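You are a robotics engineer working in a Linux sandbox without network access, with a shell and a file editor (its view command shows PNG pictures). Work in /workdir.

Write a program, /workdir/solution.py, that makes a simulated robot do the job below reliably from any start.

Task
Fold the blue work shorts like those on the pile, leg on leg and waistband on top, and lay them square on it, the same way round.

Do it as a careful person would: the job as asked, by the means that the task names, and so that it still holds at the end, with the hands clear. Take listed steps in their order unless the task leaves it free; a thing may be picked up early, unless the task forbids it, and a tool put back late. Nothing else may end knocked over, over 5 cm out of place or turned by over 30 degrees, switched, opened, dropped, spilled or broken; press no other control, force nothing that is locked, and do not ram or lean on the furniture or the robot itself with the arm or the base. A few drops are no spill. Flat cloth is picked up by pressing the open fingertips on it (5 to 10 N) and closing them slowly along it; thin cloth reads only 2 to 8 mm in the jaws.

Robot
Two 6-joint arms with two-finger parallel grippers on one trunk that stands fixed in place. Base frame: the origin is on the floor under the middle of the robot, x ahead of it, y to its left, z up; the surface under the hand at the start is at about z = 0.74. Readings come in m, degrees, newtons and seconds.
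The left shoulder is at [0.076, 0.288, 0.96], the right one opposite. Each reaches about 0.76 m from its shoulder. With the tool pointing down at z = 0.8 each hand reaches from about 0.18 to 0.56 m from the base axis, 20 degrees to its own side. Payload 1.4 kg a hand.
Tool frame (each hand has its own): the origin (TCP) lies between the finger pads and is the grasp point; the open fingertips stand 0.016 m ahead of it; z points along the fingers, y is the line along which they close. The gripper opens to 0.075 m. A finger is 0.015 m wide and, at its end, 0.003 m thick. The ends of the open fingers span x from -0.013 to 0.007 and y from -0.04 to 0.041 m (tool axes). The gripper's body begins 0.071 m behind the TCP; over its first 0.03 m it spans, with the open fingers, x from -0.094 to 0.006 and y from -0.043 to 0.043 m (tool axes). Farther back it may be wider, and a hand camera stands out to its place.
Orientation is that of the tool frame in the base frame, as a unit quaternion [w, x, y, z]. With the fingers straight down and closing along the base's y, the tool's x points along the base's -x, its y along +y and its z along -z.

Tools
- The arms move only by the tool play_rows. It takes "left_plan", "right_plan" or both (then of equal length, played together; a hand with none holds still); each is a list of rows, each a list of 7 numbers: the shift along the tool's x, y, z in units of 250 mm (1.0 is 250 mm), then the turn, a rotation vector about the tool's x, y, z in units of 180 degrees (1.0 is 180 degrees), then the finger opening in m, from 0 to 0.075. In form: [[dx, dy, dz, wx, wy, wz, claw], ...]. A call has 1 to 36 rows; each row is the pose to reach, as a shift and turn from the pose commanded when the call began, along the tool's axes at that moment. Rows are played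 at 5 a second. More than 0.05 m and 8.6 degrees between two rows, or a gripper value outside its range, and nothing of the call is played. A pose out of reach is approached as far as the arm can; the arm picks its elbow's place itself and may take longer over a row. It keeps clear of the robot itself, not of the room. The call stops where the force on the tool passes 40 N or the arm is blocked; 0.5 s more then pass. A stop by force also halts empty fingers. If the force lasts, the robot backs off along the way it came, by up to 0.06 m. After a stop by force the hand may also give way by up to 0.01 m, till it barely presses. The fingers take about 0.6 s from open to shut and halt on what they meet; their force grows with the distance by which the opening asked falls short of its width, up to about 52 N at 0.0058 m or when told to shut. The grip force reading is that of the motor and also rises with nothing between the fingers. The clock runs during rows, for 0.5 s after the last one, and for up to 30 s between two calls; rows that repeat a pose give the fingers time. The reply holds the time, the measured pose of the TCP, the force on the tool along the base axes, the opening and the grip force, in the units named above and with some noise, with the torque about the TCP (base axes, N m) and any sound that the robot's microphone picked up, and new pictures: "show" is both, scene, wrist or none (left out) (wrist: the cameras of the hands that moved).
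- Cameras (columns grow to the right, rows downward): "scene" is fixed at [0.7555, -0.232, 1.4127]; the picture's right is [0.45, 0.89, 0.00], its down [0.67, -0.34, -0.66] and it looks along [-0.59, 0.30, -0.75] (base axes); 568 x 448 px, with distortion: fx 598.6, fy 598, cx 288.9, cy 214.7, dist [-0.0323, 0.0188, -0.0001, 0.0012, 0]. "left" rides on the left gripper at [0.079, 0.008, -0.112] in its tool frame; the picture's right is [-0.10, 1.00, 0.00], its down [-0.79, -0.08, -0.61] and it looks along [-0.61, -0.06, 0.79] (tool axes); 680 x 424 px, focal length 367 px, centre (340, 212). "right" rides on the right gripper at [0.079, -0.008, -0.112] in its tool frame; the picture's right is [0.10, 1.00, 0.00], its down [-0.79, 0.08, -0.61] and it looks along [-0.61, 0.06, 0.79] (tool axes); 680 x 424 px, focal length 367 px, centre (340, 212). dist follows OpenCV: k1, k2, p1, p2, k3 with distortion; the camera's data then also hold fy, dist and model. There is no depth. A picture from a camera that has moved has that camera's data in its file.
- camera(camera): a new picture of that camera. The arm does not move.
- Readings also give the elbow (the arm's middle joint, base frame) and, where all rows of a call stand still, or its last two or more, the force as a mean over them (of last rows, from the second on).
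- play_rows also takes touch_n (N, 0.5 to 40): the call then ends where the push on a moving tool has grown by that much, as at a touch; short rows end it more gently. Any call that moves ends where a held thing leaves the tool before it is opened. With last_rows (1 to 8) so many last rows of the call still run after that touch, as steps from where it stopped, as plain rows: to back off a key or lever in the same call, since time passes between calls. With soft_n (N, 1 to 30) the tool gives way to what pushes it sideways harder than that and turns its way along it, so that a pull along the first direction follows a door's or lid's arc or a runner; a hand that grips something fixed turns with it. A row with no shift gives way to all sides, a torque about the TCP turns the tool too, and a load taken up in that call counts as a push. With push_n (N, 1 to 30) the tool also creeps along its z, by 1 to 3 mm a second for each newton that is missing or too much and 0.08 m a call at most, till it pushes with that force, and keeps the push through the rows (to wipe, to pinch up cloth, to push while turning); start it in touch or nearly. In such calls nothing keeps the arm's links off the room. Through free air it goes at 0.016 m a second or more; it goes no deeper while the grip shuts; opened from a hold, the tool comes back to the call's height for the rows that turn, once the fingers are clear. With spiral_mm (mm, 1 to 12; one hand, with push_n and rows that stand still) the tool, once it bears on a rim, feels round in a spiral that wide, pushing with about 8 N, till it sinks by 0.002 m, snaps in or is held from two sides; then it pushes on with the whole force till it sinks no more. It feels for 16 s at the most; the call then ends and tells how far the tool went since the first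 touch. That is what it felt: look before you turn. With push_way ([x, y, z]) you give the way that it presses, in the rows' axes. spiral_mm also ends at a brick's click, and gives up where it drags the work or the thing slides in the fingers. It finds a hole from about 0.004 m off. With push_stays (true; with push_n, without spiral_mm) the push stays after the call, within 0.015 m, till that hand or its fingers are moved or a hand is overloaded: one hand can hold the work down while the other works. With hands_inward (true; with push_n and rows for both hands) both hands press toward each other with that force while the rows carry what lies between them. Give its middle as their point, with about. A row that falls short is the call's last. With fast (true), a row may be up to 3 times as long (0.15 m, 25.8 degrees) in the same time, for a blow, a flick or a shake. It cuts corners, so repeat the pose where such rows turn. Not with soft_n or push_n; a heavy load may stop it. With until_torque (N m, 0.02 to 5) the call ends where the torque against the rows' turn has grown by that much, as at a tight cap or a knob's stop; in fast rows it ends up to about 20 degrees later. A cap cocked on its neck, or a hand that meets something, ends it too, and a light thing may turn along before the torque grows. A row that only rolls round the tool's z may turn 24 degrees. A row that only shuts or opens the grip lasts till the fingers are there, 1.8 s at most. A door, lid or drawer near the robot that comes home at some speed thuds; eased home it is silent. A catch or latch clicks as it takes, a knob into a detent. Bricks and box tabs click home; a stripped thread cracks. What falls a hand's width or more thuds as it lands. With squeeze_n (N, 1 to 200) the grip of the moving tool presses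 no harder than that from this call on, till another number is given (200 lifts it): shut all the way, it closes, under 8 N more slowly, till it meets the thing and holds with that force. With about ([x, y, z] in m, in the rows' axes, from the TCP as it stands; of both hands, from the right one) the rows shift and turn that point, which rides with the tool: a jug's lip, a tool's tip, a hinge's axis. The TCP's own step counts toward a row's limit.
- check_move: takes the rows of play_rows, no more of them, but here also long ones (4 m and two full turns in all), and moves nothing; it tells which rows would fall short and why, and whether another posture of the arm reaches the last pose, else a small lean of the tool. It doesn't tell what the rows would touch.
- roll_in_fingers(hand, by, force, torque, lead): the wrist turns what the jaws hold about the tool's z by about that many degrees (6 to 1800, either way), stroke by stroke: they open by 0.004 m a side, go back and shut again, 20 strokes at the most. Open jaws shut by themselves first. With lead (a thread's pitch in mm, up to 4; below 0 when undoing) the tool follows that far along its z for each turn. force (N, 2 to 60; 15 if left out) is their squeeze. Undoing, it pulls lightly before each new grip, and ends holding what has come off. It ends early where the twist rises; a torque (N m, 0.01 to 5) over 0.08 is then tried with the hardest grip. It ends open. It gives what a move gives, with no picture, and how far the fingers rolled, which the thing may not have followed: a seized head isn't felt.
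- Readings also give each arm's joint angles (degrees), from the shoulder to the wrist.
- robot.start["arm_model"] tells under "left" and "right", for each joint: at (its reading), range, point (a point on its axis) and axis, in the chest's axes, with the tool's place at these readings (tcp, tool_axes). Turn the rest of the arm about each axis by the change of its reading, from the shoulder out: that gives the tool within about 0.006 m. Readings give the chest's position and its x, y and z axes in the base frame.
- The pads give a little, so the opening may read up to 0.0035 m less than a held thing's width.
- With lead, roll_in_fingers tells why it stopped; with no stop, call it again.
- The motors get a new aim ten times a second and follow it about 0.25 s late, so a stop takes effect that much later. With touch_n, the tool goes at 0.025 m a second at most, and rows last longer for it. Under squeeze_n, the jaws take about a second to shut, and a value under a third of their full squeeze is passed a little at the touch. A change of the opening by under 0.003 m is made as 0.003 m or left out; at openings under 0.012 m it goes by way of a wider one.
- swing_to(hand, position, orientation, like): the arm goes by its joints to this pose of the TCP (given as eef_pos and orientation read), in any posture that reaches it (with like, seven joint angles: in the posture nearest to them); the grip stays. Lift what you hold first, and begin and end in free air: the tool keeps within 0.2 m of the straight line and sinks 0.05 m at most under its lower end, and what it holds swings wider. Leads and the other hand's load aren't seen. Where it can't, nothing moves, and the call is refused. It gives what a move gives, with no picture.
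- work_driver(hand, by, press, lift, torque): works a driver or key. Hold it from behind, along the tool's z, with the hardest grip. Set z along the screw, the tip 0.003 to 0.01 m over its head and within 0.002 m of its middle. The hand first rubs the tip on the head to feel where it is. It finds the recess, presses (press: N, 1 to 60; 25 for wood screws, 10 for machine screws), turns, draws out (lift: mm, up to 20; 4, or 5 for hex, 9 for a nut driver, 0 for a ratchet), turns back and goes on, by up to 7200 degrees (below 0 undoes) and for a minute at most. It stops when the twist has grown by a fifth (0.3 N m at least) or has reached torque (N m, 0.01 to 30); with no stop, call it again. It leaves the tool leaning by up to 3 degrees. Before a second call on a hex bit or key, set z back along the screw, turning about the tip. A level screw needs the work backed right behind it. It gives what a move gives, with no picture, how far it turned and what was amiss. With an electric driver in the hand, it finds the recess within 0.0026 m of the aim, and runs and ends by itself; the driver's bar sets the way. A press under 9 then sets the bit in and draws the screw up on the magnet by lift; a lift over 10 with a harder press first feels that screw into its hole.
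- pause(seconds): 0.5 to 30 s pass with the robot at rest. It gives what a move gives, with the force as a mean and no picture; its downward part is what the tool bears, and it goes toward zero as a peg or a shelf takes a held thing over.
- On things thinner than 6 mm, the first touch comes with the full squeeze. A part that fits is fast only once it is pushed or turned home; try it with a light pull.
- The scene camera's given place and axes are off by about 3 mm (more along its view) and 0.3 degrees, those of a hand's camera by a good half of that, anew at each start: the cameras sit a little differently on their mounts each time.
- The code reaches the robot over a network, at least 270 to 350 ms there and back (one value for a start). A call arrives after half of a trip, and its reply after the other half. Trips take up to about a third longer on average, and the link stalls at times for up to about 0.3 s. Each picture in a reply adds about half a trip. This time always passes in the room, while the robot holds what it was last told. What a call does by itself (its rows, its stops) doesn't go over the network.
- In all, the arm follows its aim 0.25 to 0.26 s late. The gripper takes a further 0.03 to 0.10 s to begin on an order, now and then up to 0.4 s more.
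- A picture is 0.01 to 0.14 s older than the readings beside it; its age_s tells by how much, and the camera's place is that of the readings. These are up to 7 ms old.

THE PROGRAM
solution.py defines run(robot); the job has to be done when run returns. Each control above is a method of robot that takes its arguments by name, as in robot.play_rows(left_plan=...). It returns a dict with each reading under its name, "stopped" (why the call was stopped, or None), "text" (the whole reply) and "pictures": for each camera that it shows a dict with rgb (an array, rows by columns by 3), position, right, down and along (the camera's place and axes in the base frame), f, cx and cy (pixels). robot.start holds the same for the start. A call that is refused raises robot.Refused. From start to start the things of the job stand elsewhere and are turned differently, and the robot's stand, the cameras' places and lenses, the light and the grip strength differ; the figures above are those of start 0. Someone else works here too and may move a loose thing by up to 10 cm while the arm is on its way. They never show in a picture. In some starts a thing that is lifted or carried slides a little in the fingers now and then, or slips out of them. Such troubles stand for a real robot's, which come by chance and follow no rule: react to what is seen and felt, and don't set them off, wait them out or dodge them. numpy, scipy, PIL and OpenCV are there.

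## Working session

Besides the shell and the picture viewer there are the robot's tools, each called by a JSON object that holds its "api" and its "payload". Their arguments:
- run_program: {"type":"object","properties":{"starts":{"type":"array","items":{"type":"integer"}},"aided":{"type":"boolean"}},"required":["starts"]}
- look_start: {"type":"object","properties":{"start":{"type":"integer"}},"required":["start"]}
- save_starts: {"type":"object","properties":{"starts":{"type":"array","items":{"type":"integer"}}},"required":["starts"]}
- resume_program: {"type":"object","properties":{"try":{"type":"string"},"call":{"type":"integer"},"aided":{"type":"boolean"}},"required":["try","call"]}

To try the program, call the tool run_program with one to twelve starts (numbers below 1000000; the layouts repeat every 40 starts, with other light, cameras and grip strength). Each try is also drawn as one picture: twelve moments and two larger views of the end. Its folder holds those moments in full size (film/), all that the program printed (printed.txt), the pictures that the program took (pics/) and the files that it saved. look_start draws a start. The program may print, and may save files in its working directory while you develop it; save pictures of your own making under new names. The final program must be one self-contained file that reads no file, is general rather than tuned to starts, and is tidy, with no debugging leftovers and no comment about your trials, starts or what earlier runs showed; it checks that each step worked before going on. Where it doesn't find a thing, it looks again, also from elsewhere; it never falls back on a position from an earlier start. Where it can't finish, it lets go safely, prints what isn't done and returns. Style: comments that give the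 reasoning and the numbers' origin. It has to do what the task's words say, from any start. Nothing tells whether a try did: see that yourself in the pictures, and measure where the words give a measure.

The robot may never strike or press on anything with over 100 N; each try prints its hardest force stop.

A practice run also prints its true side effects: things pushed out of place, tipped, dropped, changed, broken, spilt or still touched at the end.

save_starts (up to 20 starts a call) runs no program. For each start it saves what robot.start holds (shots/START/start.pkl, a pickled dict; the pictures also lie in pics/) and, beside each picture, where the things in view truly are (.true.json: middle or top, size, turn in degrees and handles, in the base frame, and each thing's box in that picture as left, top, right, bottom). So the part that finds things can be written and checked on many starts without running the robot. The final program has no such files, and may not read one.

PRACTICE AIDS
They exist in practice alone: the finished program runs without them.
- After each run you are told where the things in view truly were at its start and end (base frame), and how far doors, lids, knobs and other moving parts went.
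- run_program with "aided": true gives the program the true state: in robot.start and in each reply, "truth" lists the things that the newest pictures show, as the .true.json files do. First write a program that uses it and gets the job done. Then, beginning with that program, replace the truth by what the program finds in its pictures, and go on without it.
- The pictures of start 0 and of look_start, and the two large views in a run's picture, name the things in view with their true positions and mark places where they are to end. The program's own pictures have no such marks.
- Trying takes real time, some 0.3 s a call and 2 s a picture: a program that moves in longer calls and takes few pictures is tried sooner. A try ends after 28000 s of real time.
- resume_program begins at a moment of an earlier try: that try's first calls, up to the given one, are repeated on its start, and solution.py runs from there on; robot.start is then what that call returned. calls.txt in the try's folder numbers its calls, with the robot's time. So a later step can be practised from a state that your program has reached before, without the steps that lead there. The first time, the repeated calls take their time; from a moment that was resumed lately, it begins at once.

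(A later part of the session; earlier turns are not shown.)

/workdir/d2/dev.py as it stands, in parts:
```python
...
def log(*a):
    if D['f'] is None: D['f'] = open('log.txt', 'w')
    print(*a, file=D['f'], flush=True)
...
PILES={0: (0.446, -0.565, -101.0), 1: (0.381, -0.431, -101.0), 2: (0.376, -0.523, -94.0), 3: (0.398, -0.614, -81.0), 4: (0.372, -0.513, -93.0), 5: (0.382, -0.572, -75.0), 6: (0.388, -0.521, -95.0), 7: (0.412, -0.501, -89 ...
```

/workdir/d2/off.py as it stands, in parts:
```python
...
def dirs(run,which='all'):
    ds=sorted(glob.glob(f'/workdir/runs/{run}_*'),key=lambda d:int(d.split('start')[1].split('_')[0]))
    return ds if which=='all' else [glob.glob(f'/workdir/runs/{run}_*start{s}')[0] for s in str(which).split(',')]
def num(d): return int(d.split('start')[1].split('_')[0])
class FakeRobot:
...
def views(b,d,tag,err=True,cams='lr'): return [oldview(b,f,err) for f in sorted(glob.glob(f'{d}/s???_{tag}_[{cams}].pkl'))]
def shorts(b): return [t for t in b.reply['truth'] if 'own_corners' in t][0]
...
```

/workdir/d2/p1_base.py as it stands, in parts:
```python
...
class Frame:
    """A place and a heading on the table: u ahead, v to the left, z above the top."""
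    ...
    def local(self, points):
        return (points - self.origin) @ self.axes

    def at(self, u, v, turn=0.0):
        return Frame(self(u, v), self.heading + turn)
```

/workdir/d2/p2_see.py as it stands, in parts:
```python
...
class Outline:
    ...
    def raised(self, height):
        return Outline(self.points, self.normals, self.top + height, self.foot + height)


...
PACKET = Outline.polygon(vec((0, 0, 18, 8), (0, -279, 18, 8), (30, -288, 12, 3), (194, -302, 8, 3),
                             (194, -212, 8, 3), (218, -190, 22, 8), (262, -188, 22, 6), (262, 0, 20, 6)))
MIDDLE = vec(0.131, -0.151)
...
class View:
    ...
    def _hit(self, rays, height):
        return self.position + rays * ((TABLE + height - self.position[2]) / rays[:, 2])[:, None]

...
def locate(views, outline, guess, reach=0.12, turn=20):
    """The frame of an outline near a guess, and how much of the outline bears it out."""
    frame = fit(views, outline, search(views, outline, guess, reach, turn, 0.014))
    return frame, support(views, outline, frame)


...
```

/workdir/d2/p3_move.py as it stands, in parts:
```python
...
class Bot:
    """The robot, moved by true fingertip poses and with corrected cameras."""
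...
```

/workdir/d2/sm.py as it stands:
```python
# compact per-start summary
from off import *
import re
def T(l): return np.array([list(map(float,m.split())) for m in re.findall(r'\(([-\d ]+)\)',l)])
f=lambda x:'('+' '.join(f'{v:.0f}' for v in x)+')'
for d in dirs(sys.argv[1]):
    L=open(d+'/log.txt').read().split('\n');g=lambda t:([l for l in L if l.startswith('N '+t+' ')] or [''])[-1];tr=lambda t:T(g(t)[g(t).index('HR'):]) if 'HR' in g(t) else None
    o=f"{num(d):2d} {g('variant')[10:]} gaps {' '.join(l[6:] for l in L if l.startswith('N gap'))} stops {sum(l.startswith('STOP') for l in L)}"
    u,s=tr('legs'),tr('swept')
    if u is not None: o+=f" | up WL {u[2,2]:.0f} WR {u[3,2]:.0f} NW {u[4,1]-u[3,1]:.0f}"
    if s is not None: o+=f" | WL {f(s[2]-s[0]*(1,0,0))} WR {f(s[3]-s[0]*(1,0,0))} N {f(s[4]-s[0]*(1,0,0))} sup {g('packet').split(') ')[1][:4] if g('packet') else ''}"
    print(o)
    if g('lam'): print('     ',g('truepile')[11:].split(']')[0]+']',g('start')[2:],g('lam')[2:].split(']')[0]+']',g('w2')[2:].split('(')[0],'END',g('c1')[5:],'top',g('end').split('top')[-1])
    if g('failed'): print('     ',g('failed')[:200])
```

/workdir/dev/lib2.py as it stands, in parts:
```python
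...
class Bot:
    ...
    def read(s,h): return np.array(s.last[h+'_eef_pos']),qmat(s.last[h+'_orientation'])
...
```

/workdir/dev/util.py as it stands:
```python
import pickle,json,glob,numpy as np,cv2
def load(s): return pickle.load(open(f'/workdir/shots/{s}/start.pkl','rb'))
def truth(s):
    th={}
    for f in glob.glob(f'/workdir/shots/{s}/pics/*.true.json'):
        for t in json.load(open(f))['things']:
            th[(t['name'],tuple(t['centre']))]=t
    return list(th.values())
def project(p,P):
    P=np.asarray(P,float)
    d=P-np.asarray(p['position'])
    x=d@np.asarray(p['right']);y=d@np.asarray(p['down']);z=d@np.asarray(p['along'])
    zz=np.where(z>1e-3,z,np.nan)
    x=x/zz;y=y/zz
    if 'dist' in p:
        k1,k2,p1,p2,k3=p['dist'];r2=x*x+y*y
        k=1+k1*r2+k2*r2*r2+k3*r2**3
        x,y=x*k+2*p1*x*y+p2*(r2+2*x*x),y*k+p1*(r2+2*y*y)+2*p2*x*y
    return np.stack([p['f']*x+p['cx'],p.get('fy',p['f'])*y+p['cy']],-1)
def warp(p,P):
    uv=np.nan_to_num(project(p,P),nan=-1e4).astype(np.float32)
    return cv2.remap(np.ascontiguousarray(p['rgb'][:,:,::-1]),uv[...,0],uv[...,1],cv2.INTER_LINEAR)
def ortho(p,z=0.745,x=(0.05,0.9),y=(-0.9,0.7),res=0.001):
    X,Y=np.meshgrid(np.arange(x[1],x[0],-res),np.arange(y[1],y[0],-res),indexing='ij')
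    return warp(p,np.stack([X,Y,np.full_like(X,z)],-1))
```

```bash
cd /workdir/d2; python3 sm.py 015 | tr -s ' '; cat off.py ov.py t5.py dry.py; ls /workdir/runs | tail -14; ls /workdir/runs/$(ls /workdir/runs | tail -1)
```

```text
 0 1 a q 0 gaps 6.3 3.4 8.6 stops 2 | up WL 211 WR 165 NW 137 | WL (75 -171 33) WR (-37 -190 30) N (-55 -40 49) sup 0.82
 1 2 a p 6 gaps 4.6 2.2 8.4 7.2 stops 0 | up WL 196 WR 155 NW 122 | WL (72 -169 2) WR (61 -178 21) N (56 6 25) sup 1.0 
 [ 142.5 -141.4 1.9] start [280. 306.] 5.1 lam 10 [ -7. -253. 25.] w2 [74. 64.] -3.8 0.5 END (217 -310 24) (287 -13 44) (23 3 39) (19 -279 47) top 62
 2 3 a r 0 gaps 4.6 8.1 7.5 11.0 stops 0 | up WL 201 WR 167 NW 145 | WL (-27 -177 53) WR (-46 -186 28) N (-47 -20 64) sup 0.65
 [ 127.3 -151.9 1.5] start [296. 305.] 2.9 lam 10 [ 24. -251. 25.] w2 [85. 82.] -12.0 0.45 END (173 -323 28) (270 -36 49) (6 -1 39) (-14 -278 53) top 62
 3 1 b s 6 gaps 4.6 4.0 7.8 7.3 stops 0 | up WL 209 WR 158 NW 150 | WL (75 -164 20) WR (-44 -189 31) N (-52 -37 58) sup 0.82
 [ 137.7 -155.6 1.6] start [293. 301.] 0.4 lam 10 [ 2. -249. 26.] w2 [61. 4.] 1.0 0.55 END (10 -278 50) (219 -300 32) (279 -7 50) (12 -1 46) top 69
 4 2 b q 0 gaps 4.4 3.6 7.3 7.7 stops 0 | up WL 200 WR 159 NW 144 | WL (-27 -177 50) WR (-47 -190 28) N (-74 -21 33) sup 0.71
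 [ 131.8 -151.5 1.2] start [294. 303.] 2.7 lam 10 [ -5. -251. 27.] w2 [76. 57.] -5.9 0.41 END (200 -307 36) (275 -19 45) (8 1 38) (-2 -276 56) top 66
 5 3 b p 6 gaps 6.6 3.5 8.6 6.2 stops 0 | up WL 189 WR 163 NW 157 | WL (-29 -175 44) WR (-51 -198 30) N (-78 -22 29) sup 0.67
 [ 124.9 -160. -1. ] start [294. 306.] 0.5 lam 10 [ -7. -251. 28.] w2 [ 8. -10.] 12.2 0.73 END (1 -286 47) (199 -318 32) (198 -14 50) (18 -7 53) top 78
 6 1 c r 6 gaps 8.4 2.1 6.3 6.3 stops 1 | up WL 198 WR 138 NW 143 | WL (-3 -179 57) WR (-31 -192 26) N (-70 -26 35) sup 0.69
 [ 130.4 -155.2 0.4] start [298. 313.] 2.5 lam 10 [ 23. -254. 26.] w2 [60. 12.] 0.1 0.45 END (184 -325 28) (284 -30 47) (14 -5 47) (-4 -283 53) top 63
 7 2 c s 0 gaps 5.1 4.5 8.6 7.4 stops 0 | up WL 208 WR 161 NW 140 | WL (-41 -173 56) WR (-60 -183 26) N (-86 -12 30) sup 0.71
 [ 130.7 -145.7 1.3] start [294. 305.] 2.5 lam 10 [ 2. -251. 25.] w2 [59. 63.] -4.8 0.5 END (-5 -279 56) (199 -306 36) (257 -11 51) (-5 -5 36) top 66
 9 3 c q 6 gaps 4.2 3.8 7.0 5.8 stops 0 | up WL 194 WR 157 NW 147 | WL (-45 -168 48) WR (-59 -185 26) N (-90 -15 34) sup 0.65
 [ 129.1 -151.1 1.2] start [298. 304.] 2.9 lam 13 [ -6. -250. 27.] w2 [ 24. -27.] 13.2 0.5 END (196 -315 30) (197 -14 51) (18 1 45) (4 -280 47) top 85
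11 1 a p 6 gaps 8.4 2.1 8.1 8.4 stops 0 | up WL 197 WR 169 NW 103 | WL (72 -160 11) WR (53 -182 22) N (53 -2 27) sup 0.98
 [ 140.9 -150.1 1.4] start [294. 305.] 0.2 lam 10 [ -6. -250. 29.] w2 [78. 57.] -1.5 0.82 END (15 -275 46) (222 -299 31) (274 -1 47) (15 4 40) top 65
13 2 a r 0 gaps 4.2 3.8 7.2 8.4 stops 0 | up WL 211 WR 165 NW 137 | WL (63 -172 36) WR (-44 -188 29) N (-56 -30 50) sup 0.82
 [ 128.9 -154.7 0.7] start [301. 303.] 1.7 lam 10 [ 23. -251. 25.] w2 [60. 46.] -2.8 0.41 END (197 -311 35) (271 -18 50) (8 -0 38) (-4 -278 56) top 64
14 3 a s 0 gaps 4.8 2.1 8.7 3.6 stops 2 | up WL 182 WR 147 NW 153 | WL (60 -175 2) WR (44 -187 18) N (43 -3 27) sup 0.91
 [ 136.8 -149.3 1.9] start [293. 303.] 0.4 lam 10 [ 3. -255. 28.] w2 [88. 39.] 3.8 0.73 END (24 -277 50) (257 -275 1) (289 -8 46) (28 1 38) top 63
import pickle,glob,os,sys,json,time
for f in ('p1_base.py','p2_see.py','p3_move.py'): exec(open('/workdir/d2/'+f).read())
np.set_printoptions(precision=3,suppress=True,linewidth=200)
def dirs(run,which='all'):
    ds=sorted(glob.glob(f'/workdir/runs/{run}_*'),key=lambda d:int(d.split('start')[1].split('_')[0]))
    return ds if which=='all' else [glob.glob(f'/workdir/runs/{run}_*start{s}')[0] for s in str(which).split(',')]
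def num(d): return int(d.split('start')[1].split('_')[0])
class FakeRobot:
    def __init__(s,k): s.start=pickle.load(open(f'/workdir/shots/{k%40}/start.pkl','rb'))
def oldview(b,f,err=True):
    p=pickle.load(open(f,'rb'));b.reply=p['read']
    if err:
        for h in HANDS: b.arms[h].error=p['x'][h]
    return b.view(p['cam'],p)
def views(b,d,tag,err=True,cams='lr'): return [oldview(b,f,err) for f in sorted(glob.glob(f'{d}/s???_{tag}_[{cams}].pkl'))]
def shorts(b): return [t for t in b.reply['truth'] if 'own_corners' in t][0]
def tframe(b):
    c=np.array(shorts(b)['own_corners']);return Frame((c[2]+c[3])/2,heading_of(c[2]-c[3])-90)
def diff(a,t): return np.round(np.r_[t.local(a.origin)[:2]*1000,a.heading-t.heading],1)
def ortho(V,pics,x,y,res,z):
    X,Y=np.meshgrid(np.arange(x[1],x[0],-res),np.arange(y[1],y[0],-res),indexing='ij');P=np.stack([X,Y,np.full_like(X,TABLE+z)],-1)
    best=np.zeros(X.shape);out=np.zeros(X.shape+(3,),np.uint8)
    for v,rgb in zip(V,pics):
        s=(P-v.position)@v.axes.T;uv=(s[...,:2]/np.maximum(s[...,2:],1e-3)*v.focal+v.centre).clip(-9,9999).astype(np.float32)
        im=cv2.remap(np.ascontiguousarray(rgb[:,:,::-1]),uv[...,0],uv[...,1],cv2.INTER_LINEAR)
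        m=cv2.morphologyEx((v.kind==0).astype(np.uint8),cv2.MORPH_OPEN,np.ones((7,7)));m=cv2.dilate(m,np.ones((5,5)))
        ok=cv2.remap((1-0.95*m).astype(np.float32),uv[...,0],uv[...,1],cv2.INTER_NEAREST)
        d=P-v.position;w=ok*np.abs(d[...,2])/(d**2).sum(-1);k=w>best;out[k]=im[k];best[k]=w[k]
    return np.clip(255*(out/255.)**0.8,0,255).astype(np.uint8)
def dots(im,P,x,y,res,col):
    r=np.rint((x[1]-P[:,0])/res).astype(int);c=np.rint((y[1]-P[:,1])/res).astype(int);k=(r>=0)&(r<im.shape[0])&(c>=0)&(c<im.shape[1]);im[r[k],c[k]]=col
def world(o,f): return f.origin[:2]+o.points@f.axes[:2,:2].T
def grid(ims,cols,out='/workdir/pics/m.jpg'):
    h=max(i.shape[0] for i in ims);w=max(i.shape[1] for i in ims);ims=[np.pad(i,((0,h-i.shape[0]+2),(0,w-i.shape[1]+2),(0,0))) for i in ims]
    while len(ims)%cols: ims.append(ims[0]*0)
    cv2.imwrite(out,np.vstack([np.hstack(ims[i:i+cols]) for i in range(0,len(ims),cols)]),[cv2.IMWRITE_JPEG_QUALITY,90])
def label(im,t): cv2.putText(im,t,(4,14),0,0.5,(0,0,255),1,cv2.LINE_AA);return im
# ov.py RUN starts cols x0,x1,y0,y1,res,z tag[:i-j]...   (pile-relative y if y0,y1 given with P prefix)
from off import *
a=sys.argv[4];rel=a[0]=='P';a=list(map(float,a.lstrip('P').split(',')));ims=[]
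exec(open('/workdir/dev/piles.txt').read())
for d in dirs(sys.argv[1],sys.argv[2]):
    b=Bot(FakeRobot(num(d)));x,y=np.array(a[0:2]),np.array(a[2:4])
    if rel:
        l=[l for l in open(d+'/log.txt') if l.startswith('N pile ')][-1].split('(')[1].split(')')[0].split();c=Frame((float(l[0])/1000,float(l[1])/1000),float(l[2]))(0.127,-0.15);x=x+c[0];y=y+c[1]
    for t in sys.argv[5:]:
        tag,*sl=t.split(':');fs=sorted(glob.glob(f'{d}/s???_{tag}_[lr].pkl'))
        if sl: fs=fs[slice(*[int(v) if v else None for v in sl])]
        if not fs: ims.append(np.zeros((10,10,3),np.uint8));continue
        im=ortho([oldview(b,f) for f in fs],[pickle.load(open(f,'rb'))['rgb'] for f in fs],x,y,a[4],a[5]);ims.append(label(im,f'{num(d)} {t}'))
grid(ims,int(sys.argv[3]))
from off import *
ims=[]
for d in dirs(sys.argv[1],sys.argv[2]):
    fs=sorted(glob.glob(d+'/s???_foldband_r.pkl'))[1:4]
    for f in fs:
        p=pickle.load(open(f,'rb'));im=p['rgb'][::-1,::-1,::-1];im=np.clip(255*(im/255.)**0.6,0,255).astype(np.uint8);ims.append(label(np.ascontiguousarray(im[190:424,130:530]),str(num(d))))
grid(ims,int(sys.argv[3]))
# kinematic dry run: perfect arm, locate() returns its guess
import inspect,sys,pickle,os,numpy as np
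os.makedirs('/tmp/dry',exist_ok=True);os.chdir('/tmp/dry')
src=open('/workdir/solution.py').read()
for k in map(int,sys.argv[1].split(',')):
    G={};exec(src,G);st=pickle.load(open(f'/workdir/shots/{k}/start.pkl','rb'));Rot=G['Rotation']
    class R:
        start=st
        def __init__(s):
            s.arm={h:G['Arm'](st['arm_model'][h],np.array(st['chest position'])) for h in G['HANDS']};s.r=dict(st);s.q={h:s.arm[h].at.copy() for h in s.arm};s.pose={}
            for h in s.arm: w,x,y,z=st[h+'_orientation'];s.pose[h]=(np.array(st[h+'_eef_pos']),Rot.from_quat([x,y,z,w]).as_matrix())
        def play_rows(s,show=None,**k):
            r=s.r=dict(s.r)
            for h in s.arm:
                if h+'_plan' not in k: continue
                rows=np.array(k[h+'_plan']);p0,R0=s.pose[h];pp,RR=p0,R0;bad=[];zs=[p0[2]];assert 1<=len(rows)<=36 and rows[:,6].min()>=0 and rows[:,6].max()<=0.075
                for row in rows:
                    p=p0+R0@row[:3]*0.25;Q=R0@G['rotation'](row[3:6]*np.pi);d=np.linalg.norm(p-pp);a=np.degrees(np.linalg.norm(G['rotation_vector'](RR.T@Q)))
                    if d>0.05 or a>8.6: print(' ROW too long',round(d,3),round(a,1),r['clock'],p.round(3),np.degrees(s.q[h]).round(),[f.function for f in inspect.stack()[1:9]])
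                    q,ok=s.arm[h].inverse(p,Q,s.q[h]);s.q[h]=q;pp,RR=p,Q;e=np.linalg.norm(s.arm[h].forward(q)[0]-p)
                    lim=np.degrees(np.minimum(q-s.arm[h].least,s.arm[h].most-q))
                    if not ok and (e>0.009 or lim[5]<0.1): bad.append((round(e,3),p.round(2).tolist(),np.degrees(q).round().tolist()))
                    zs.append(p[2])
                who=[f.function for f in inspect.stack()[1:9] if f.function not in('move','run','<module>')]
                if bad: print(' noreach',h,len(bad),max(bad),who)
                if 'travel' in who and min(zs)<min(zs[0],zs[-1])-0.01 and min(zs)<0.85: print(' dips',np.round([zs[0],min(zs),zs[-1]],3),who)
                s.pose[h]=(p,Q);x,y,z,w=Rot.from_matrix(Q).as_quat();r[h+'_eef_pos']=p;r[h+'_orientation']=[w,x,y,z];r[h+'_finger_gap']=max(row[6],G.get('DRYGAP',0.008));r[h+'_joint angles']=np.degrees(np.insert(q,2,0))
            r['clock']+=len(rows)/5+0.9;return r
    rob=R();b=G['Bot'](rob);V=[G['View'](st['pictures'][c]) for c in ('left','right','scene')];flat=G['search'](V,G['FLAT'],G['Frame']((0.22,0),0),0.24,30,0.03);flat=G['Frame'](flat.origin,4)
    G['Bot'].view=lambda s,c,p=None:None;G['search']=lambda *a:flat;G['calibrate']=lambda v,f:(f,{h:np.zeros(12) for h in G['HANDS']});G['support']=lambda *a:1.0
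    x,y,a=G['PILES'].get(k,(0.4,-0.5,-90));PF=G['Frame']((x,y),a+90).at(-0.131,0.158);G['locate']=lambda v,o,g,*a,**k:(PF if inspect.stack()[1].function=='find_pile' else g,1.0);G['fit']=lambda v,o,g,*a:g
    print('start',k);G['run'](rob);print('  clock',round(rob.r['clock']),[l for l in open('log.txt') if 'failed' in l])
014_start7
014_start9
015_start0
015_start1
015_start11
015_start13
015_start14
015_start2
015_start3
015_start4
015_start5
015_start6
015_start7
015_start9
calls.txt
film
film.png
log.txt
pics
printed.txt
s000_survey_l.pkl
s001_survey_r.pkl
s002_survey_s.pkl
s003_survey_l.pkl
s004_survey_r.pkl
s005_survey_l.pkl
s006_survey_r.pkl
s007_survey_l.pkl
s008_survey_r.pkl
s009_bringtolefthand_l.pkl
s010_bringtolefthand_r.pkl
s011_foldleg_l.pkl
s012_foldleg_r.pkl
s013_foldleg_l.pkl
s014_foldleg_r.pkl
s015_smoothandadvance_l.pkl
s016_smoothandadvance_r.pkl
s017_foldband_r.pkl
s018_foldband_r.pkl
s019_foldband_r.pkl
s020_foldband_r.pkl
s021_foldband_l.pkl
s022_foldband_r.pkl
s023_findpile_r.pkl
s024_findpile_r.pkl
s025_transfer_r.pkl
s026_transfer_r.pkl
s027_transfer_l.pkl
s028_final_r.pkl
s029_final_r.pkl
solution.py
```

View /workdir/start0/pics/000_scene.png

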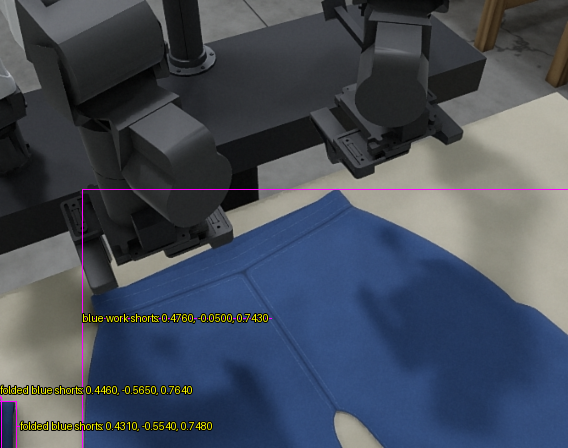

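```bash
cd /workdir/d2; python3 ov.py 015 1,3,11,13 4 P-0.22,0.22,-0.23,0.23,0.0012,0.045 findpile final; cat /workdir/runs/015_start11/printed.txt | head -30
```

```text
(no output)
```

View /workdir/pics/m.jpg

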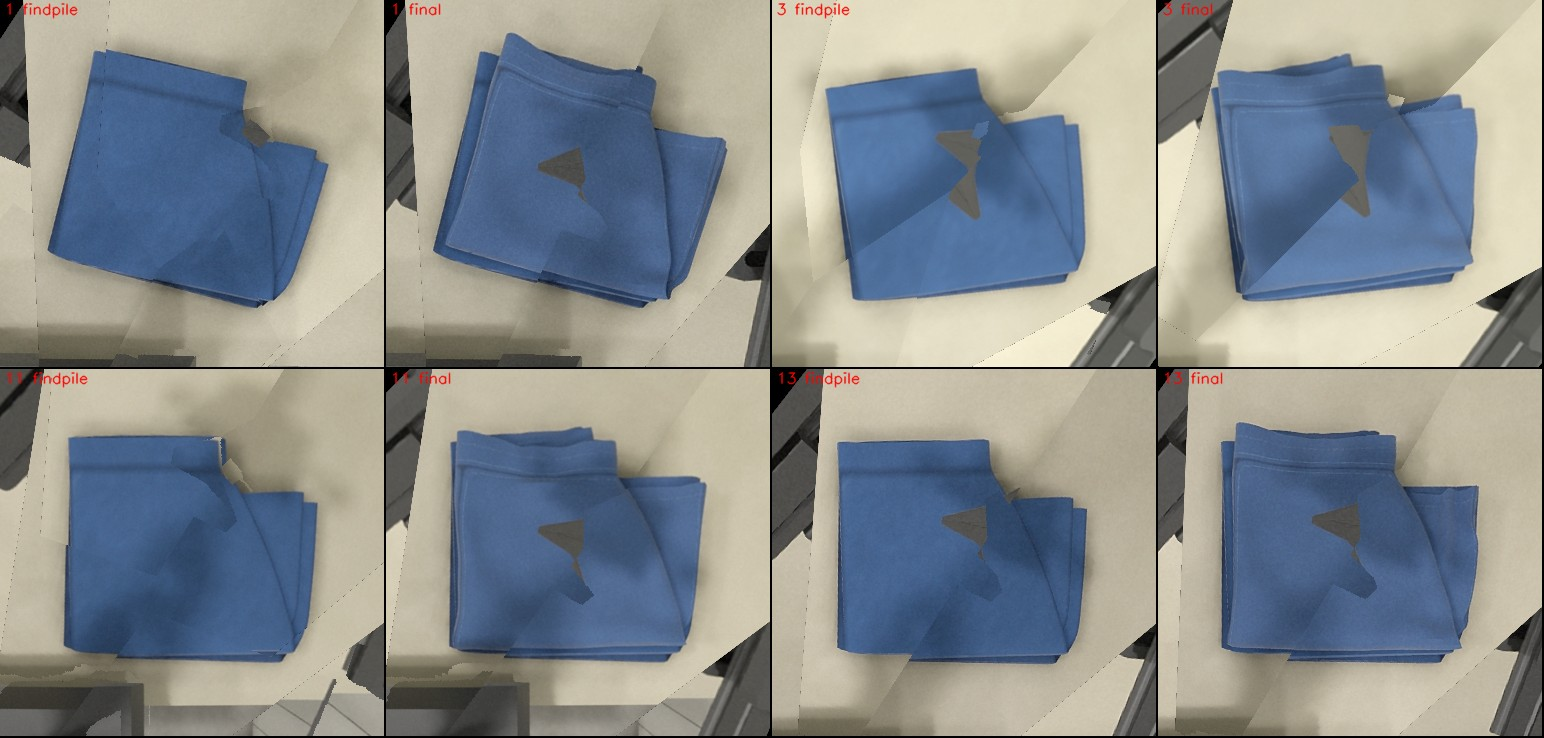

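```bash
cd /workdir/d2; python3 t5.py 015 2,11,13,4 3
```

```text
(no output)
```

View /workdir/pics/m.jpg

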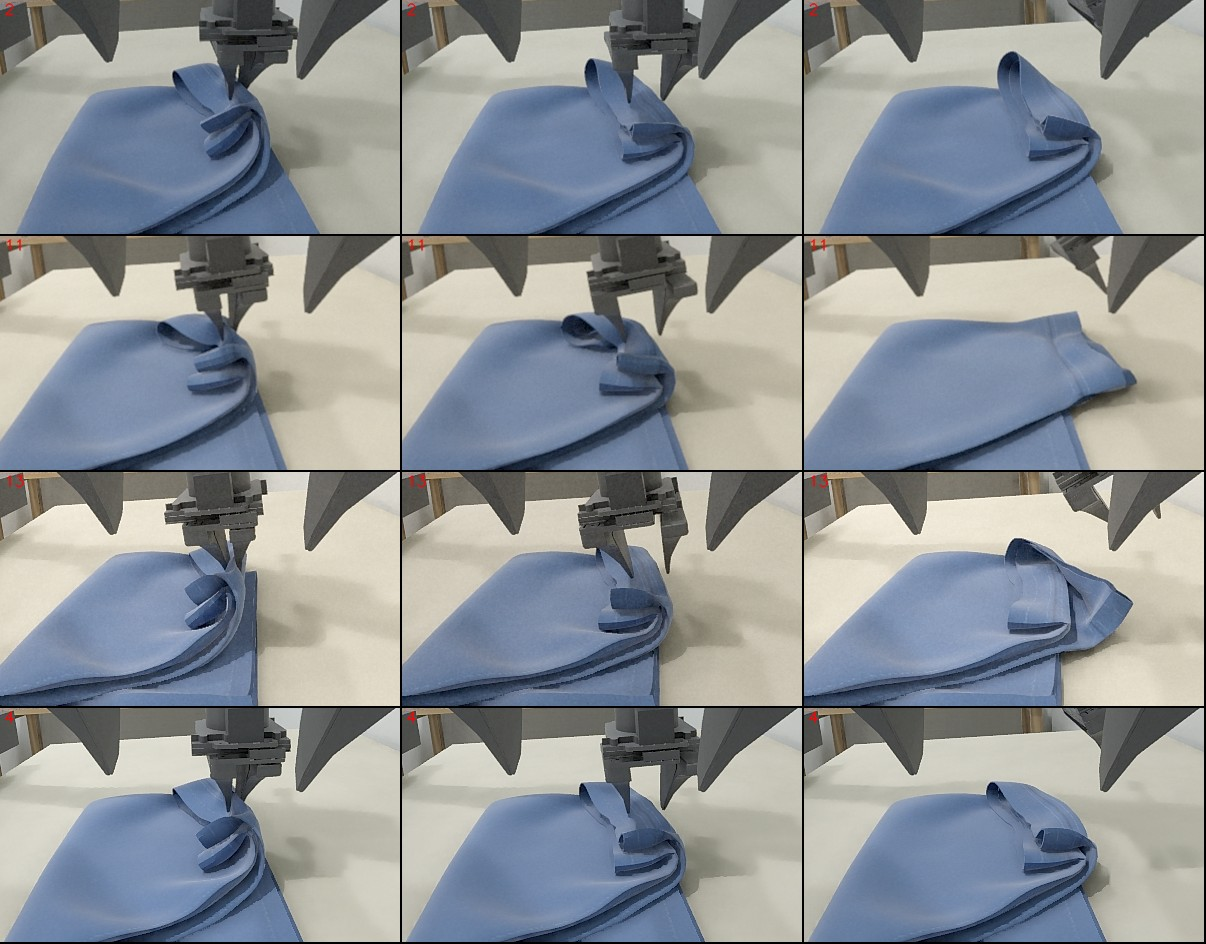

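```bash
cd /workdir/d2; cat > t8.py <<'E'
from off import *
exec(open('/workdir/dev/piles.txt').read())
for k,(x,y,a) in sorted(PILES.items()):
    P=Frame((x,y),a+90).at(-0.131,0.151);o=[]
    for u in (0.295,0.275,0.22,0.18):
        p=P(u+0.02,0.05);o.append(np.linalg.norm(p[:2]-(0.06,-0.3)))
    print(k,x,y,a+90,np.round(o,3),'far x',round(max(P(0.275+0.262,0.305)[0],P(0.275+0.262,0.305-0.19)[0]),2),'end r',round(np.linalg.norm(P(0.025,-0.275)[:2]-(0.06,-0.3)),2))
E
python3 t8.py; grep -A40 'N start' /workdir/runs/015_start0/log.txt | grep -v '  T' | cut -c1-220; grep -A12 'N start' /workdir/runs/015_start14/log.txt | grep -v '  T'| cut -c1-220
```

```text
0 0.446 -0.565 -11.0 [0.614 0.594 0.539 0.499] far x 0.93 end r 0.45
1 0.381 -0.431 -11.0 [0.541 0.522 0.469 0.43 ] far x 0.87 end r 0.3
2 0.376 -0.523 -4.0 [0.515 0.495 0.44  0.4  ] far x 0.81 end r 0.39
3 0.398 -0.614 9.0 [0.496 0.477 0.426 0.389] far x 0.76 end r 0.52
4 0.372 -0.513 -3.0 [0.507 0.487 0.432 0.392] far x 0.8 end r 0.39
5 0.382 -0.572 15.0 [0.449 0.43  0.379 0.342] far x 0.71 end r 0.49
6 0.388 -0.521 -5.0 [0.53  0.51  0.455 0.415] far x 0.83 end r 0.4
7 0.412 -0.501 1.0 [0.532 0.512 0.457 0.417] far x 0.81 end r 0.41
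8 0.441 -0.465 13.0 [0.52  0.5   0.445 0.406] far x 0.78 end r 0.44
9 0.402 -0.512 0.0 [0.526 0.506 0.451 0.411] far x 0.81 end r 0.41
10 0.395 -0.617 2.0 [0.523 0.504 0.451 0.413] far x 0.79 end r 0.5
11 0.333 -0.494 1.0 [0.454 0.434 0.379 0.339] far x 0.73 end r 0.36
13 0.4 -0.506 1.0 [0.52  0.5   0.445 0.405] far x 0.8 end r 0.41
14 0.452 -0.412 17.0 [0.527 0.507 0.452 0.412] far x 0.76 end r 0.42
21 0.425 -0.629 2.0 [0.555 0.536 0.483 0.445] far x 0.82 end r 0.53
23 0.407 -0.531 -1.0 [0.536 0.516 0.461 0.421] far x 0.82 end r 0.43
24 0.39 -0.56 -17.0 [0.578 0.558 0.503 0.463] far x 0.91 end r 0.4
26 0.401 -0.494 -7.0 [0.548 0.528 0.474 0.434] far x 0.86 end r 0.38
29 0.417 -0.55 9.0 [0.508 0.488 0.435 0.396] far x 0.78 end r 0.47
30 0.401 -0.491 -6.0 [0.545 0.525 0.47  0.431] far x 0.85 end r 0.38
31 0.366 -0.589 -3.0 [0.51  0.49  0.436 0.396] far x 0.8 end r 0.45
32 0.403 -0.397 -1.0 [0.54  0.52  0.467 0.428] far x 0.82 end r 0.32
33 0.336 -0.47 2.0 [0.454 0.434 0.38  0.34 ] far x 0.73 end r 0.34
34 0.425 -0.456 4.0 [0.538 0.518 0.463 0.423] far x 0.81 end r 0.39
39 0.434 -0.422 10.0 [0.531 0.511 0.456 0.416] far x 0.79 end r 0.39
N start [286. 298.] 9.2
[165.0|1351] transfer/pinch |r [ 697 -410 825] e[0 3 2] F[-9 3 0] g75.0 q[-15 66 44 36 84 79]
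[167.4|1355] transfer/pinch |r [ 691 -412 755] e[-6 1 -8] F[-6 1 12] g74.7 q[-15 74 43 33 84 79]
STOP transfer/pinch a move was stopped: stopped in row 2 (right hand): the force on the tool passed its limit at 40 N (the readings are from after the stop); the commanded pose is now the measured one []
[168.5|1357] transfer/pinch |r [ 691 -412 758] e[0 0 0] F[0 0 0] g65.5 q[-15 73 44 33 84 79]
STOP transfer/pinch a move was stopped: stopped in row 9 (right hand): the arm was blocked; the commanded pose is now the measured one []
[171.6|1415] transfer/pinch |r [ 688 -411 753] e[0 0 0] F[0 0 0] g6.5 q[-16 67 63 13 82 80]
[171.6|1420] transfer/pinch |r [ 688 -411 753] e[0 0 0] F[0 0 0] g6.5 q[-16 67 63 13 82 80]
N start [293. 303.] 0.4
[174.8|1225] transfer/pinch |r [ 584 -172 811] e[3 0 3] F[-2 0 0] g60.3 q[10 58 52 58 89 78]
[177.7|1253] transfer/pinch |r [ 578 -175 741] e[-4 -2 -6] F[-1 0 14] g60.3 q[10 65 56 51 89 79]
[180.3|1325] transfer/pinch |r [ 562 -179 739] e[ 9 1 -3] F[ 2 0 13] g5.7 q[ 9 57 71 40 89 79]
[183.1|1383] transfer/pinch |r [ 556 -179 768] e[ 3 1 -4] F[ 0 1 -1] g3.6 q[ 9 54 70 45 88 78]
N gap 3.6
N lam 10 [   3. -255.   28.] (-5 -268 21) (205 -302 2) (253 -7 13) (-3 10 18)
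N taken (485 65 15.5) HR(205 -302 2) HL(191 -281 17) WL(264 -164 2) WR(218 -211 11) N(244 -29 30) top 47
[186.6|1452] transfer |r [ 434 -460 815] e[4 6 0] F[ 0 3 -2] g3.6 q[-32 33 98 38 78 36]
```

```bash
cd /workdir/runs; for t in flat slid waist corner leg half half2 band legs packet pile slid2; do echo -n "$t: "; cat 01[45]_*/log.txt | grep "^N $t " | sed -E 's/^[^)]*\) ([0-9.]+).*/\1/' | sort -n | tr '\n' ' '; echo; done; grep -h '^N slid ' 015_*/log.txt | cut -c1-40;  grep -h '^N half2 ' 015_*/log.txt | cut -c1-140; cat 015_start11/log.txt | grep -v '^     T' | cut -c1-150 | awk '{print $1,$2}' | tr '\n' ';'
```

```text
flat: 0.95 0.95 0.97 0.97 0.98 0.98 0.98 0.98 0.98 0.98 0.98 0.98 0.98 0.98 0.99 0.99 0.99 0.99 0.99 0.99 1.0 1.0 1.0 1.0 
slid: 0.48 0.56 0.56 0.56 0.56 0.57 0.58 0.58 0.58 0.58 0.58 0.59 0.59 0.6 0.6 0.6 0.6 0.6 0.6 0.61 0.61 0.62 0.63 0.63 
waist: 0.89 0.91 0.94 0.97 0.97 0.97 1.0 1.0 1.0 1.0 1.0 1.0 1.0 1.0 1.0 1.0 1.0 1.0 1.0 1.0 1.0 1.0 1.0 1.0 
corner: 0.91 0.91 0.91 0.91 1.0 1.0 1.0 1.0 1.0 1.0 1.0 1.0 1.0 1.0 1.0 1.0 1.0 1.0 1.0 1.0 1.0 1.0 1.0 1.0 
leg: 0.89 0.96 0.96 0.96 0.96 0.96 0.96 0.96 1.0 1.0 1.0 1.0 1.0 1.0 1.0 1.0 1.0 1.0 1.0 1.0 1.0 1.0 1.0 1.0 
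half: 0.9 0.92 0.97 0.97 0.97 0.97 0.99 0.99 0.99 1.0 1.0 1.0 1.0 1.0 1.0 1.0 1.0 1.0 1.0 1.0 1.0 1.0 1.0 1.0 
half2: 0.88 0.9 0.96 0.99 0.99 0.99 1.0 1.0 1.0 1.0 1.0 1.0 1.0 1.0 1.0 1.0 1.0 1.0 1.0 1.0 1.0 1.0 1.0 1.0 
band: 0.96 0.96 0.96 0.96 0.96 0.96 0.96 0.96 0.96 0.96 0.96 0.96 1.0 1.0 1.0 1.0 1.0 1.0 1.0 1.0 1.0 1.0 1.0 1.0 
legs: 0.93 1.0 1.0 1.0 1.0 1.0 1.0 1.0 1.0 1.0 1.0 1.0 1.0 1.0 1.0 1.0 1.0 1.0 1.0 1.0 1.0 1.0 1.0 1.0 
packet: 0.55 0.56 0.58 0.6 0.6 0.64 0.65 0.65 0.67 0.67 0.69 0.71 0.71 0.76 0.82 0.82 0.82 0.82 0.91 0.96 0.96 0.98 0.98 1.0 
pile: 0.71 0.73 0.75 0.76 0.76 0.78 0.78 0.78 0.78 0.78 0.8 0.82 0.84 0.84 0.85 0.85 0.87 0.89 0.89 0.89 0.91 0.91 0.93 0.93 0.93 0.93 0.93 0.93 0.95 0.95 0.98 
slid2: 0.44 0.44 0.45 0.49 0.53 0.55 0.55 0.56 0.6 0.62 0.65 0.71 0.73 0.73 0.73 0.75 0.75 0.78 0.8 0.8 0.82 0.87 0.91 0.91 
N slid (200 166 4.7) 0.56 HR(441 -328 4)
N slid (188 175 2.2) 0.6 HR(473 -318 5) 
N slid (191 169 3.9) 0.6 HR(461 -324 4) 
N slid (198 178 3.3) 0.59 HR(454 -324 4)
N slid (199 179 2.4) 0.57 HR(458 -319 5)
N slid (189 164 5.2) 0.56 HR(452 -320 4)
N slid (205 168 4.8) 0.48 HR(421 -340 4)
N slid (198 174 3.4) 0.6 HR(462 -320 5) 
N slid (203 172 5.3) 0.58 HR(446 -333 4)
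N slid (196 166 5.7) 0.63 HR(456 -328 4)
N slid (195 162 4.3) 0.58 HR(450 -315 4)
N slid (193 164 5.1) 0.56 HR(459 -316 4)
N half2 (242 177 -0.3) 1.0 HR(480 -318 2) HL(475 -313 20) WL(20 -187 30) WR(6 -200 8) N(8 -6 7) top 30
N half2 (241 178 -0.4) 1.0 HR(479 -313 2) HL(479 -287 21) WL(15 -186 32) WR(9 -199 8) N(2 -6 8) top 32
N half2 (232 175 1.7) 1.0 HR(477 -320 2) HL(468 -300 20) WL(8 -183 23) WR(5 -202 9) N(1 -8 5) top 28
N half2 (302 180 -10.2) 0.96 HR(468 -319 2) HL(462 -296 33) WL(14 -181 33) WR(1 -194 9) N(4 -3 11) top 33
N half2 (239 185 -0.6) 1.0 HR(480 -315 3) HL(466 -291 18) WL(7 -190 31) WR(4 -203 8) N(-3 -12 8) top 31
N half2 (237 173 1.4) 1.0 HR(469 -317 2) HL(469 -308 21) WL(7 -191 33) WR(-2 -196 8) N(-3 -8 13) top 33
N half2 (246 186 -2.2) 0.99 HR(479 -321 3) HL(471 -309 20) WL(26 -184 30) WR(8 -201 8) N(8 -7 7) top 33
N half2 (243 179 0.3) 1.0 HR(479 -314 2) HL(475 -309 20) WL(14 -184 32) WR(5 -195 8) N(6 -3 8) top 32
N half2 (239 177 1.5) 1.0 HR(472 -326 3) HL(472 -306 26) WL(14 -181 24) WR(3 -203 9) N(7 -8 5) top 28
N half2 (230 173 3.8) 1.0 HR(474 -323 3) HL(474 -302 22) WL(16 -182 34) WR(3 -195 9) N(6 -4 8) top 34
N half2 (237 171 1.8) 1.0 HR(470 -313 2) HL(464 -301 23) WL(7 -186 32) WR(-2 -197 8) N(-4 -5 8) top 32
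N half2 (236 168 3.3) 1.0 HR(475 -315 2) HL(471 -309 21) WL(13 -175 34) WR(2 -193 8) N(4 -2 10) top 34
N variant;[2.3|4] survey;[5.7|9] survey;[8.9|13] survey;N flat;[11.7|17] bring_to_left_hand;[17.2|71] bring_to_left_hand;[20.0|77] bring_to_left_hand;N slid;N waist;[23.0|80] fold_waist;[24.7|82] fold_waist/pinch;[27.1|96] fold_waist/pinch;[29.8|136] fold_waist/pinch;[31.6|181] fold_waist/pinch;N gap;[35.6|267] fold_waist;[37.8|320] fold_waist;N W;[41.3|326] fold_leg;N corner;N leg;[44.5|330] fold_leg;[45.7|331] fold_leg/pinch;[48.3|359] fold_leg/pinch;[51.4|424] fold_leg/pinch;[53.4|460] fold_leg/pinch;N gap;[59.4|566] fold_leg;[62.0|605] fold_leg;[66.1|610] fold_leg/look_from_both_sides;N half;[69.8|614] smooth_and_advance/stroke/glide;[73.9|638] smooth_and_advance/stroke/glide;[75.5|640] smooth_and_advance/stroke/glide;[79.6|669] smooth_and_advance/stroke/glide;N stroked;[82.6|673] smooth_and_advance;[85.1|676] smooth_and_advance/glide;[88.9|719] smooth_and_advance/glide;[91.5|723] smooth_and_advance/look_from_both_sides;N half2;N band;[94.7|726] fold_band;[97.1|728] fold_band/pinch;[99.9|751] fold_band/pinch;[103.0|792] fold_band/pinch;[105.6|829] fold_band/pinch;N gap;[108.2|866] fold_band;[109.5|878] fold_band;N legs;[112.3|900] fold_band/side_view;[116.5|950] fold_band;N landed;[117.7|972] fold_band/peek;[119.1|995] fold_band;[120.3|1014] fold_band/peek;[123.2|1055] fold_band;[124.4|1061] fold_band/peek;N swept;[127.2|1065] fold_band/look_from_both_sides;N packet;[129.8|1068] run;[133.2|1073] find_pile/look_down;[138.7|1078] find_pile/look_down;N pile;[141.2|1083] find_pile/look_down;[147.2|1090] find_pile/look_down;N pile;N truepile;[152.7|1096] transfer/slide_packet/glide;[158.7|1164] transfer/slide_packet/glide;[161.6|1169] transfer/see_packet/look_down;[167.2|1175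] transfer/see_packet/look_down;N slid2;N c0;N start;[170.1|1178] transfer/pinch;[172.5|1192] transfer/pinch;[175.1|1223] transfer/pinch;[176.9|1262] transfer/pinch;N gap;N lam;N taken;[180.3|1329] transfer;[184.2|1402] transfer/watch;N w2;[186.0|1437] transfer;N w3;[188.4|1472] transfer;[192.1|1476] final;[194.9|1479] final/look_down;[201.0|1486] final/look_down;N end;N c1;
```

```bash
cd /workdir/d2; cat > t9.py <<'E'
from off import *
for run in sys.argv[1].split(','):
  for d in dirs(run):
    b=Bot(FakeRobot(num(d)));V=views(b,d,'final')
    if not V: continue
    l=[l for l in open(d+'/log.txt') if l.startswith('N end ')][-1].split('(')[1].split(')')[0].split();P=Frame((float(l[0])/1000,float(l[1])/1000),float(l[2]))
    t=shorts(b);c=P.local(np.array(t['corners']))[:,:2]*1000
    pts=np.vstack([P.local(v._hit((v.border@v.axes)[(v.border@v.axes)[:,2]<-0.2],0.042)) for v in V])[:,:2]*1000
    pts=pts[(np.abs(pts-MIDDLE*1000)<260).all(1)]
    lo,hi=np.sort(pts,0)[5],np.sort(pts,0)[-6]
    f,s=locate(V,PACKET.raised(0.028),P,0.05,12)
    T=[x for x in b.reply['truth'] if 'folded' in x['name']];T=max(T,key=lambda x:x['centre'][2])
    print(run,num(d),'true',np.round([c[:,0].min(),c[:,0].max()-262,c[:,1].min()+302,c[:,1].max()]),'seen',np.round([lo[0],hi[0]-262,lo[1]+302,hi[1]]),'fit',np.round(P.local(f(*MIDDLE))[:2]*1000-MIDDLE*1000),round(f.heading-P.heading,1),round(s,2),'| centre',np.round(P.local(np.array(t['centre']))[:2]*1000-MIDDLE*1000),np.round(np.array(t['size'])*1000),round(t['yaw']-P.heading),'pile',np.round(P.local(np.array(T['centre']))[:2]*1000-MIDDLE*1000))
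print(t,T)
E
python3 t9.py 014,015 | tr -s ' '
```

```text
Traceback (most recent call last):
  File "/workdir/d2/t9.py", line 13, in <module>
    print(run,num(d),'true',np.round([c[:,0].min(),c[:,0].max()-262,c[:,1].min()+302,c[:,1].max()]),'seen',np.round([lo[0],hi[0]-262,lo[1]+302,hi[1]]),'fit',np.round(P.local(f(*MIDDLE))[:2]*1000-MIDDLE*1000),round(f.heading-P.heading,1),round(s,2),'| centre',np.round(P.local(np.array(t['centre']))[:2]*1000-MIDDLE*1000),np.round(np.array(t['size'])*1000),round(t['yaw']-P.heading),'pile',np.round(P.local(np.array(T['centre']))[:2]*1000-MIDDLE*1000))
                                                                                                                                                                                                                                                                                                                                                   ~^^^^^^^^
KeyError: 'size'
```

```bash
cd /workdir/d2; sed -i "s/np.round(np.array(t\['size'\])\*1000),round(t\['yaw'\]-P.heading),//" t9.py; python3 t9.py 014,015 | tr -s ' '
```

```text
014 0 true [ 6. 8. 41. 37.] seen [-0. 25. 9. 27.] fit [4. 5.] 0.3 0.65 | centre [ 0. 47.] pile [12. -2.]
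014 1 true [16. -8. 36. 8.] seen [-2. 27. 9. 7.] fit [3. 5.] -1.0 0.64 | centre [ 6. 34.] pile [15. 7.]
014 2 true [10. 9. 20. 18.] seen [-14. 15. 10. 20.] fit [-2. 6.] -1.7 0.62 | centre [-16. 30.] pile [-1. -2.]
014 3 true [ 3. 3. 44. 18.] seen [-3. 28. 11. 49.] fit [ 1. 14.] -0.1 0.56 | centre [ 4. 55.] pile [ 9. -5.]
014 4 true [ 10. -28. 36. 23.] seen [-7. 18. 10. 25.] fit [-3. 7.] -2.7 0.65 | centre [-12. 37.] pile [ 4. -1.]
014 5 true [20. 28. 25. 25.] seen [-4. 40. 8. 29.] fit [20. 16.] 10.9 0.49 | centre [15. 42.] pile [ -3. -11.]
014 6 true [258. 254. 316. 337.] seen [-2. -1. 10. -4.] fit [2. 5.] 0.7 0.56 | centre [239. 346.] pile [ 3. -4.]
014 7 true [ -6. -27. 46. 22.] seen [-12. 13. 12. 22.] fit [-1. 7.] 2.1 0.64 | centre [-15. 49.] pile [3. 4.]
014 9 true [-9. -6. 19. 19.] seen [-8. 11. 10. 16.] fit [-2. 6.] 2.0 0.75 | centre [-18. 34.] pile [2. 1.]
014 11 true [ 17. -15. 35. 17.] seen [-14. 17. 11. 22.] fit [-1. 7.] -1.7 0.69 | centre [-4. 36.] pile [7. 2.]
014 13 true [ 6. -58. 12. 20.] seen [-6. 15. 12. 21.] fit [1. 8.] -0.5 0.69 | centre [-19. 29.] pile [ 0. -2.]
014 14 true [ 1. -7. 46. 44.] seen [-4. 16. 11. 28.] fit [3. 8.] 0.2 0.6 | centre [ 0. 49.] pile [10. -1.]
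015 1 true [19. 25. -8. 2.] seen [ -8. 17. -12. 3.] fit [-1. -1.] -0.3 0.67 | centre [ 5. 14.] pile [11. 9.]
015 2 true [-14. 8. -21. -0.] seen [-11. 19. -19. 7.] fit [ -5. -14.] -4.2 0.82 | centre [-22. 3.] pile [-4. -1.]
015 3 true [10. 18. 2. -1.] seen [-8. 17. -5. 5.] fit [4. 2.] 0.2 0.8 | centre [-1. 16.] pile [ 7. -4.]
015 4 true [-3. 12. -5. 1.] seen [-15. 15. -14. 9.] fit [-2. -8.] -1.8 0.76 | centre [-13. 10.] pile [ 0. -1.]
015 5 true [ 1. -63. -15. -6.] seen [-15. -0. -5. 7.] fit [0. 0.] 1.3 0.78 | centre [-14. 5.] pile [-6. -9.]
015 6 true [ -4. 22. -23. -6.] seen [-10. 27. -12. 7.] fit [ -1. -14.] -1.6 0.84 | centre [-9. 2.] pile [-1. -4.]
015 7 true [-5. -5. -4. -5.] seen [ -7. 6. -14. 7.] fit [-2. 3.] 0.1 0.73 | centre [-20. 10.] pile [-0. 6.]
015 9 true [ 4. -65. -13. 0.] seen [-10. -0. -17. 7.] fit [ 0. -1.] 2.9 0.82 | centre [-14. 8.] pile [-2. -0.]
015 11 true [15. 12. 4. 4.] seen [-7. 15. 2. 6.] fit [-1. 3.] -1.1 0.89 | centre [-1. 21.] pile [9. 1.]
015 13 true [-3. 9. -9. -0.] seen [-9. 17. -1. 7.] fit [ 0. -4.] -1.5 0.8 | centre [-13. 9.] pile [-2. -4.]
015 14 true [25. 27. 25. 2.] seen [-7. 29. 10. 5.] fit [-2. 4.] -0.9 0.78 | centre [20. 22.] pile [6. 2.]
{'name': 'blue work shorts', 'centre': [0.46, -0.389, 0.781], 'corners': [[0.377, -0.565, 0.79], [0.601, -0.502, 0.741], [0.562, -0.236, 0.786], [0.308, -0.295, 0.778]], 'top_z': 0.803, 'own_corners': [[0.601, -0.502, 0.741], [0.596, -0.496, 0.781], [0.616, -0.367, 0.759], [0.582, -0.452, 0.789]], 'lies_open': 0.29, 'neck': [0.561, -0.271, 0.799]} {'name': 'folded blue shorts', 'centre': [0.452, -0.412, 0.764], 'size': [0.317, 0.278, 0.016], 'yaw': -73.0, 'tilt': 0, 'foot_top_z': [0.756, 0.772]}
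```

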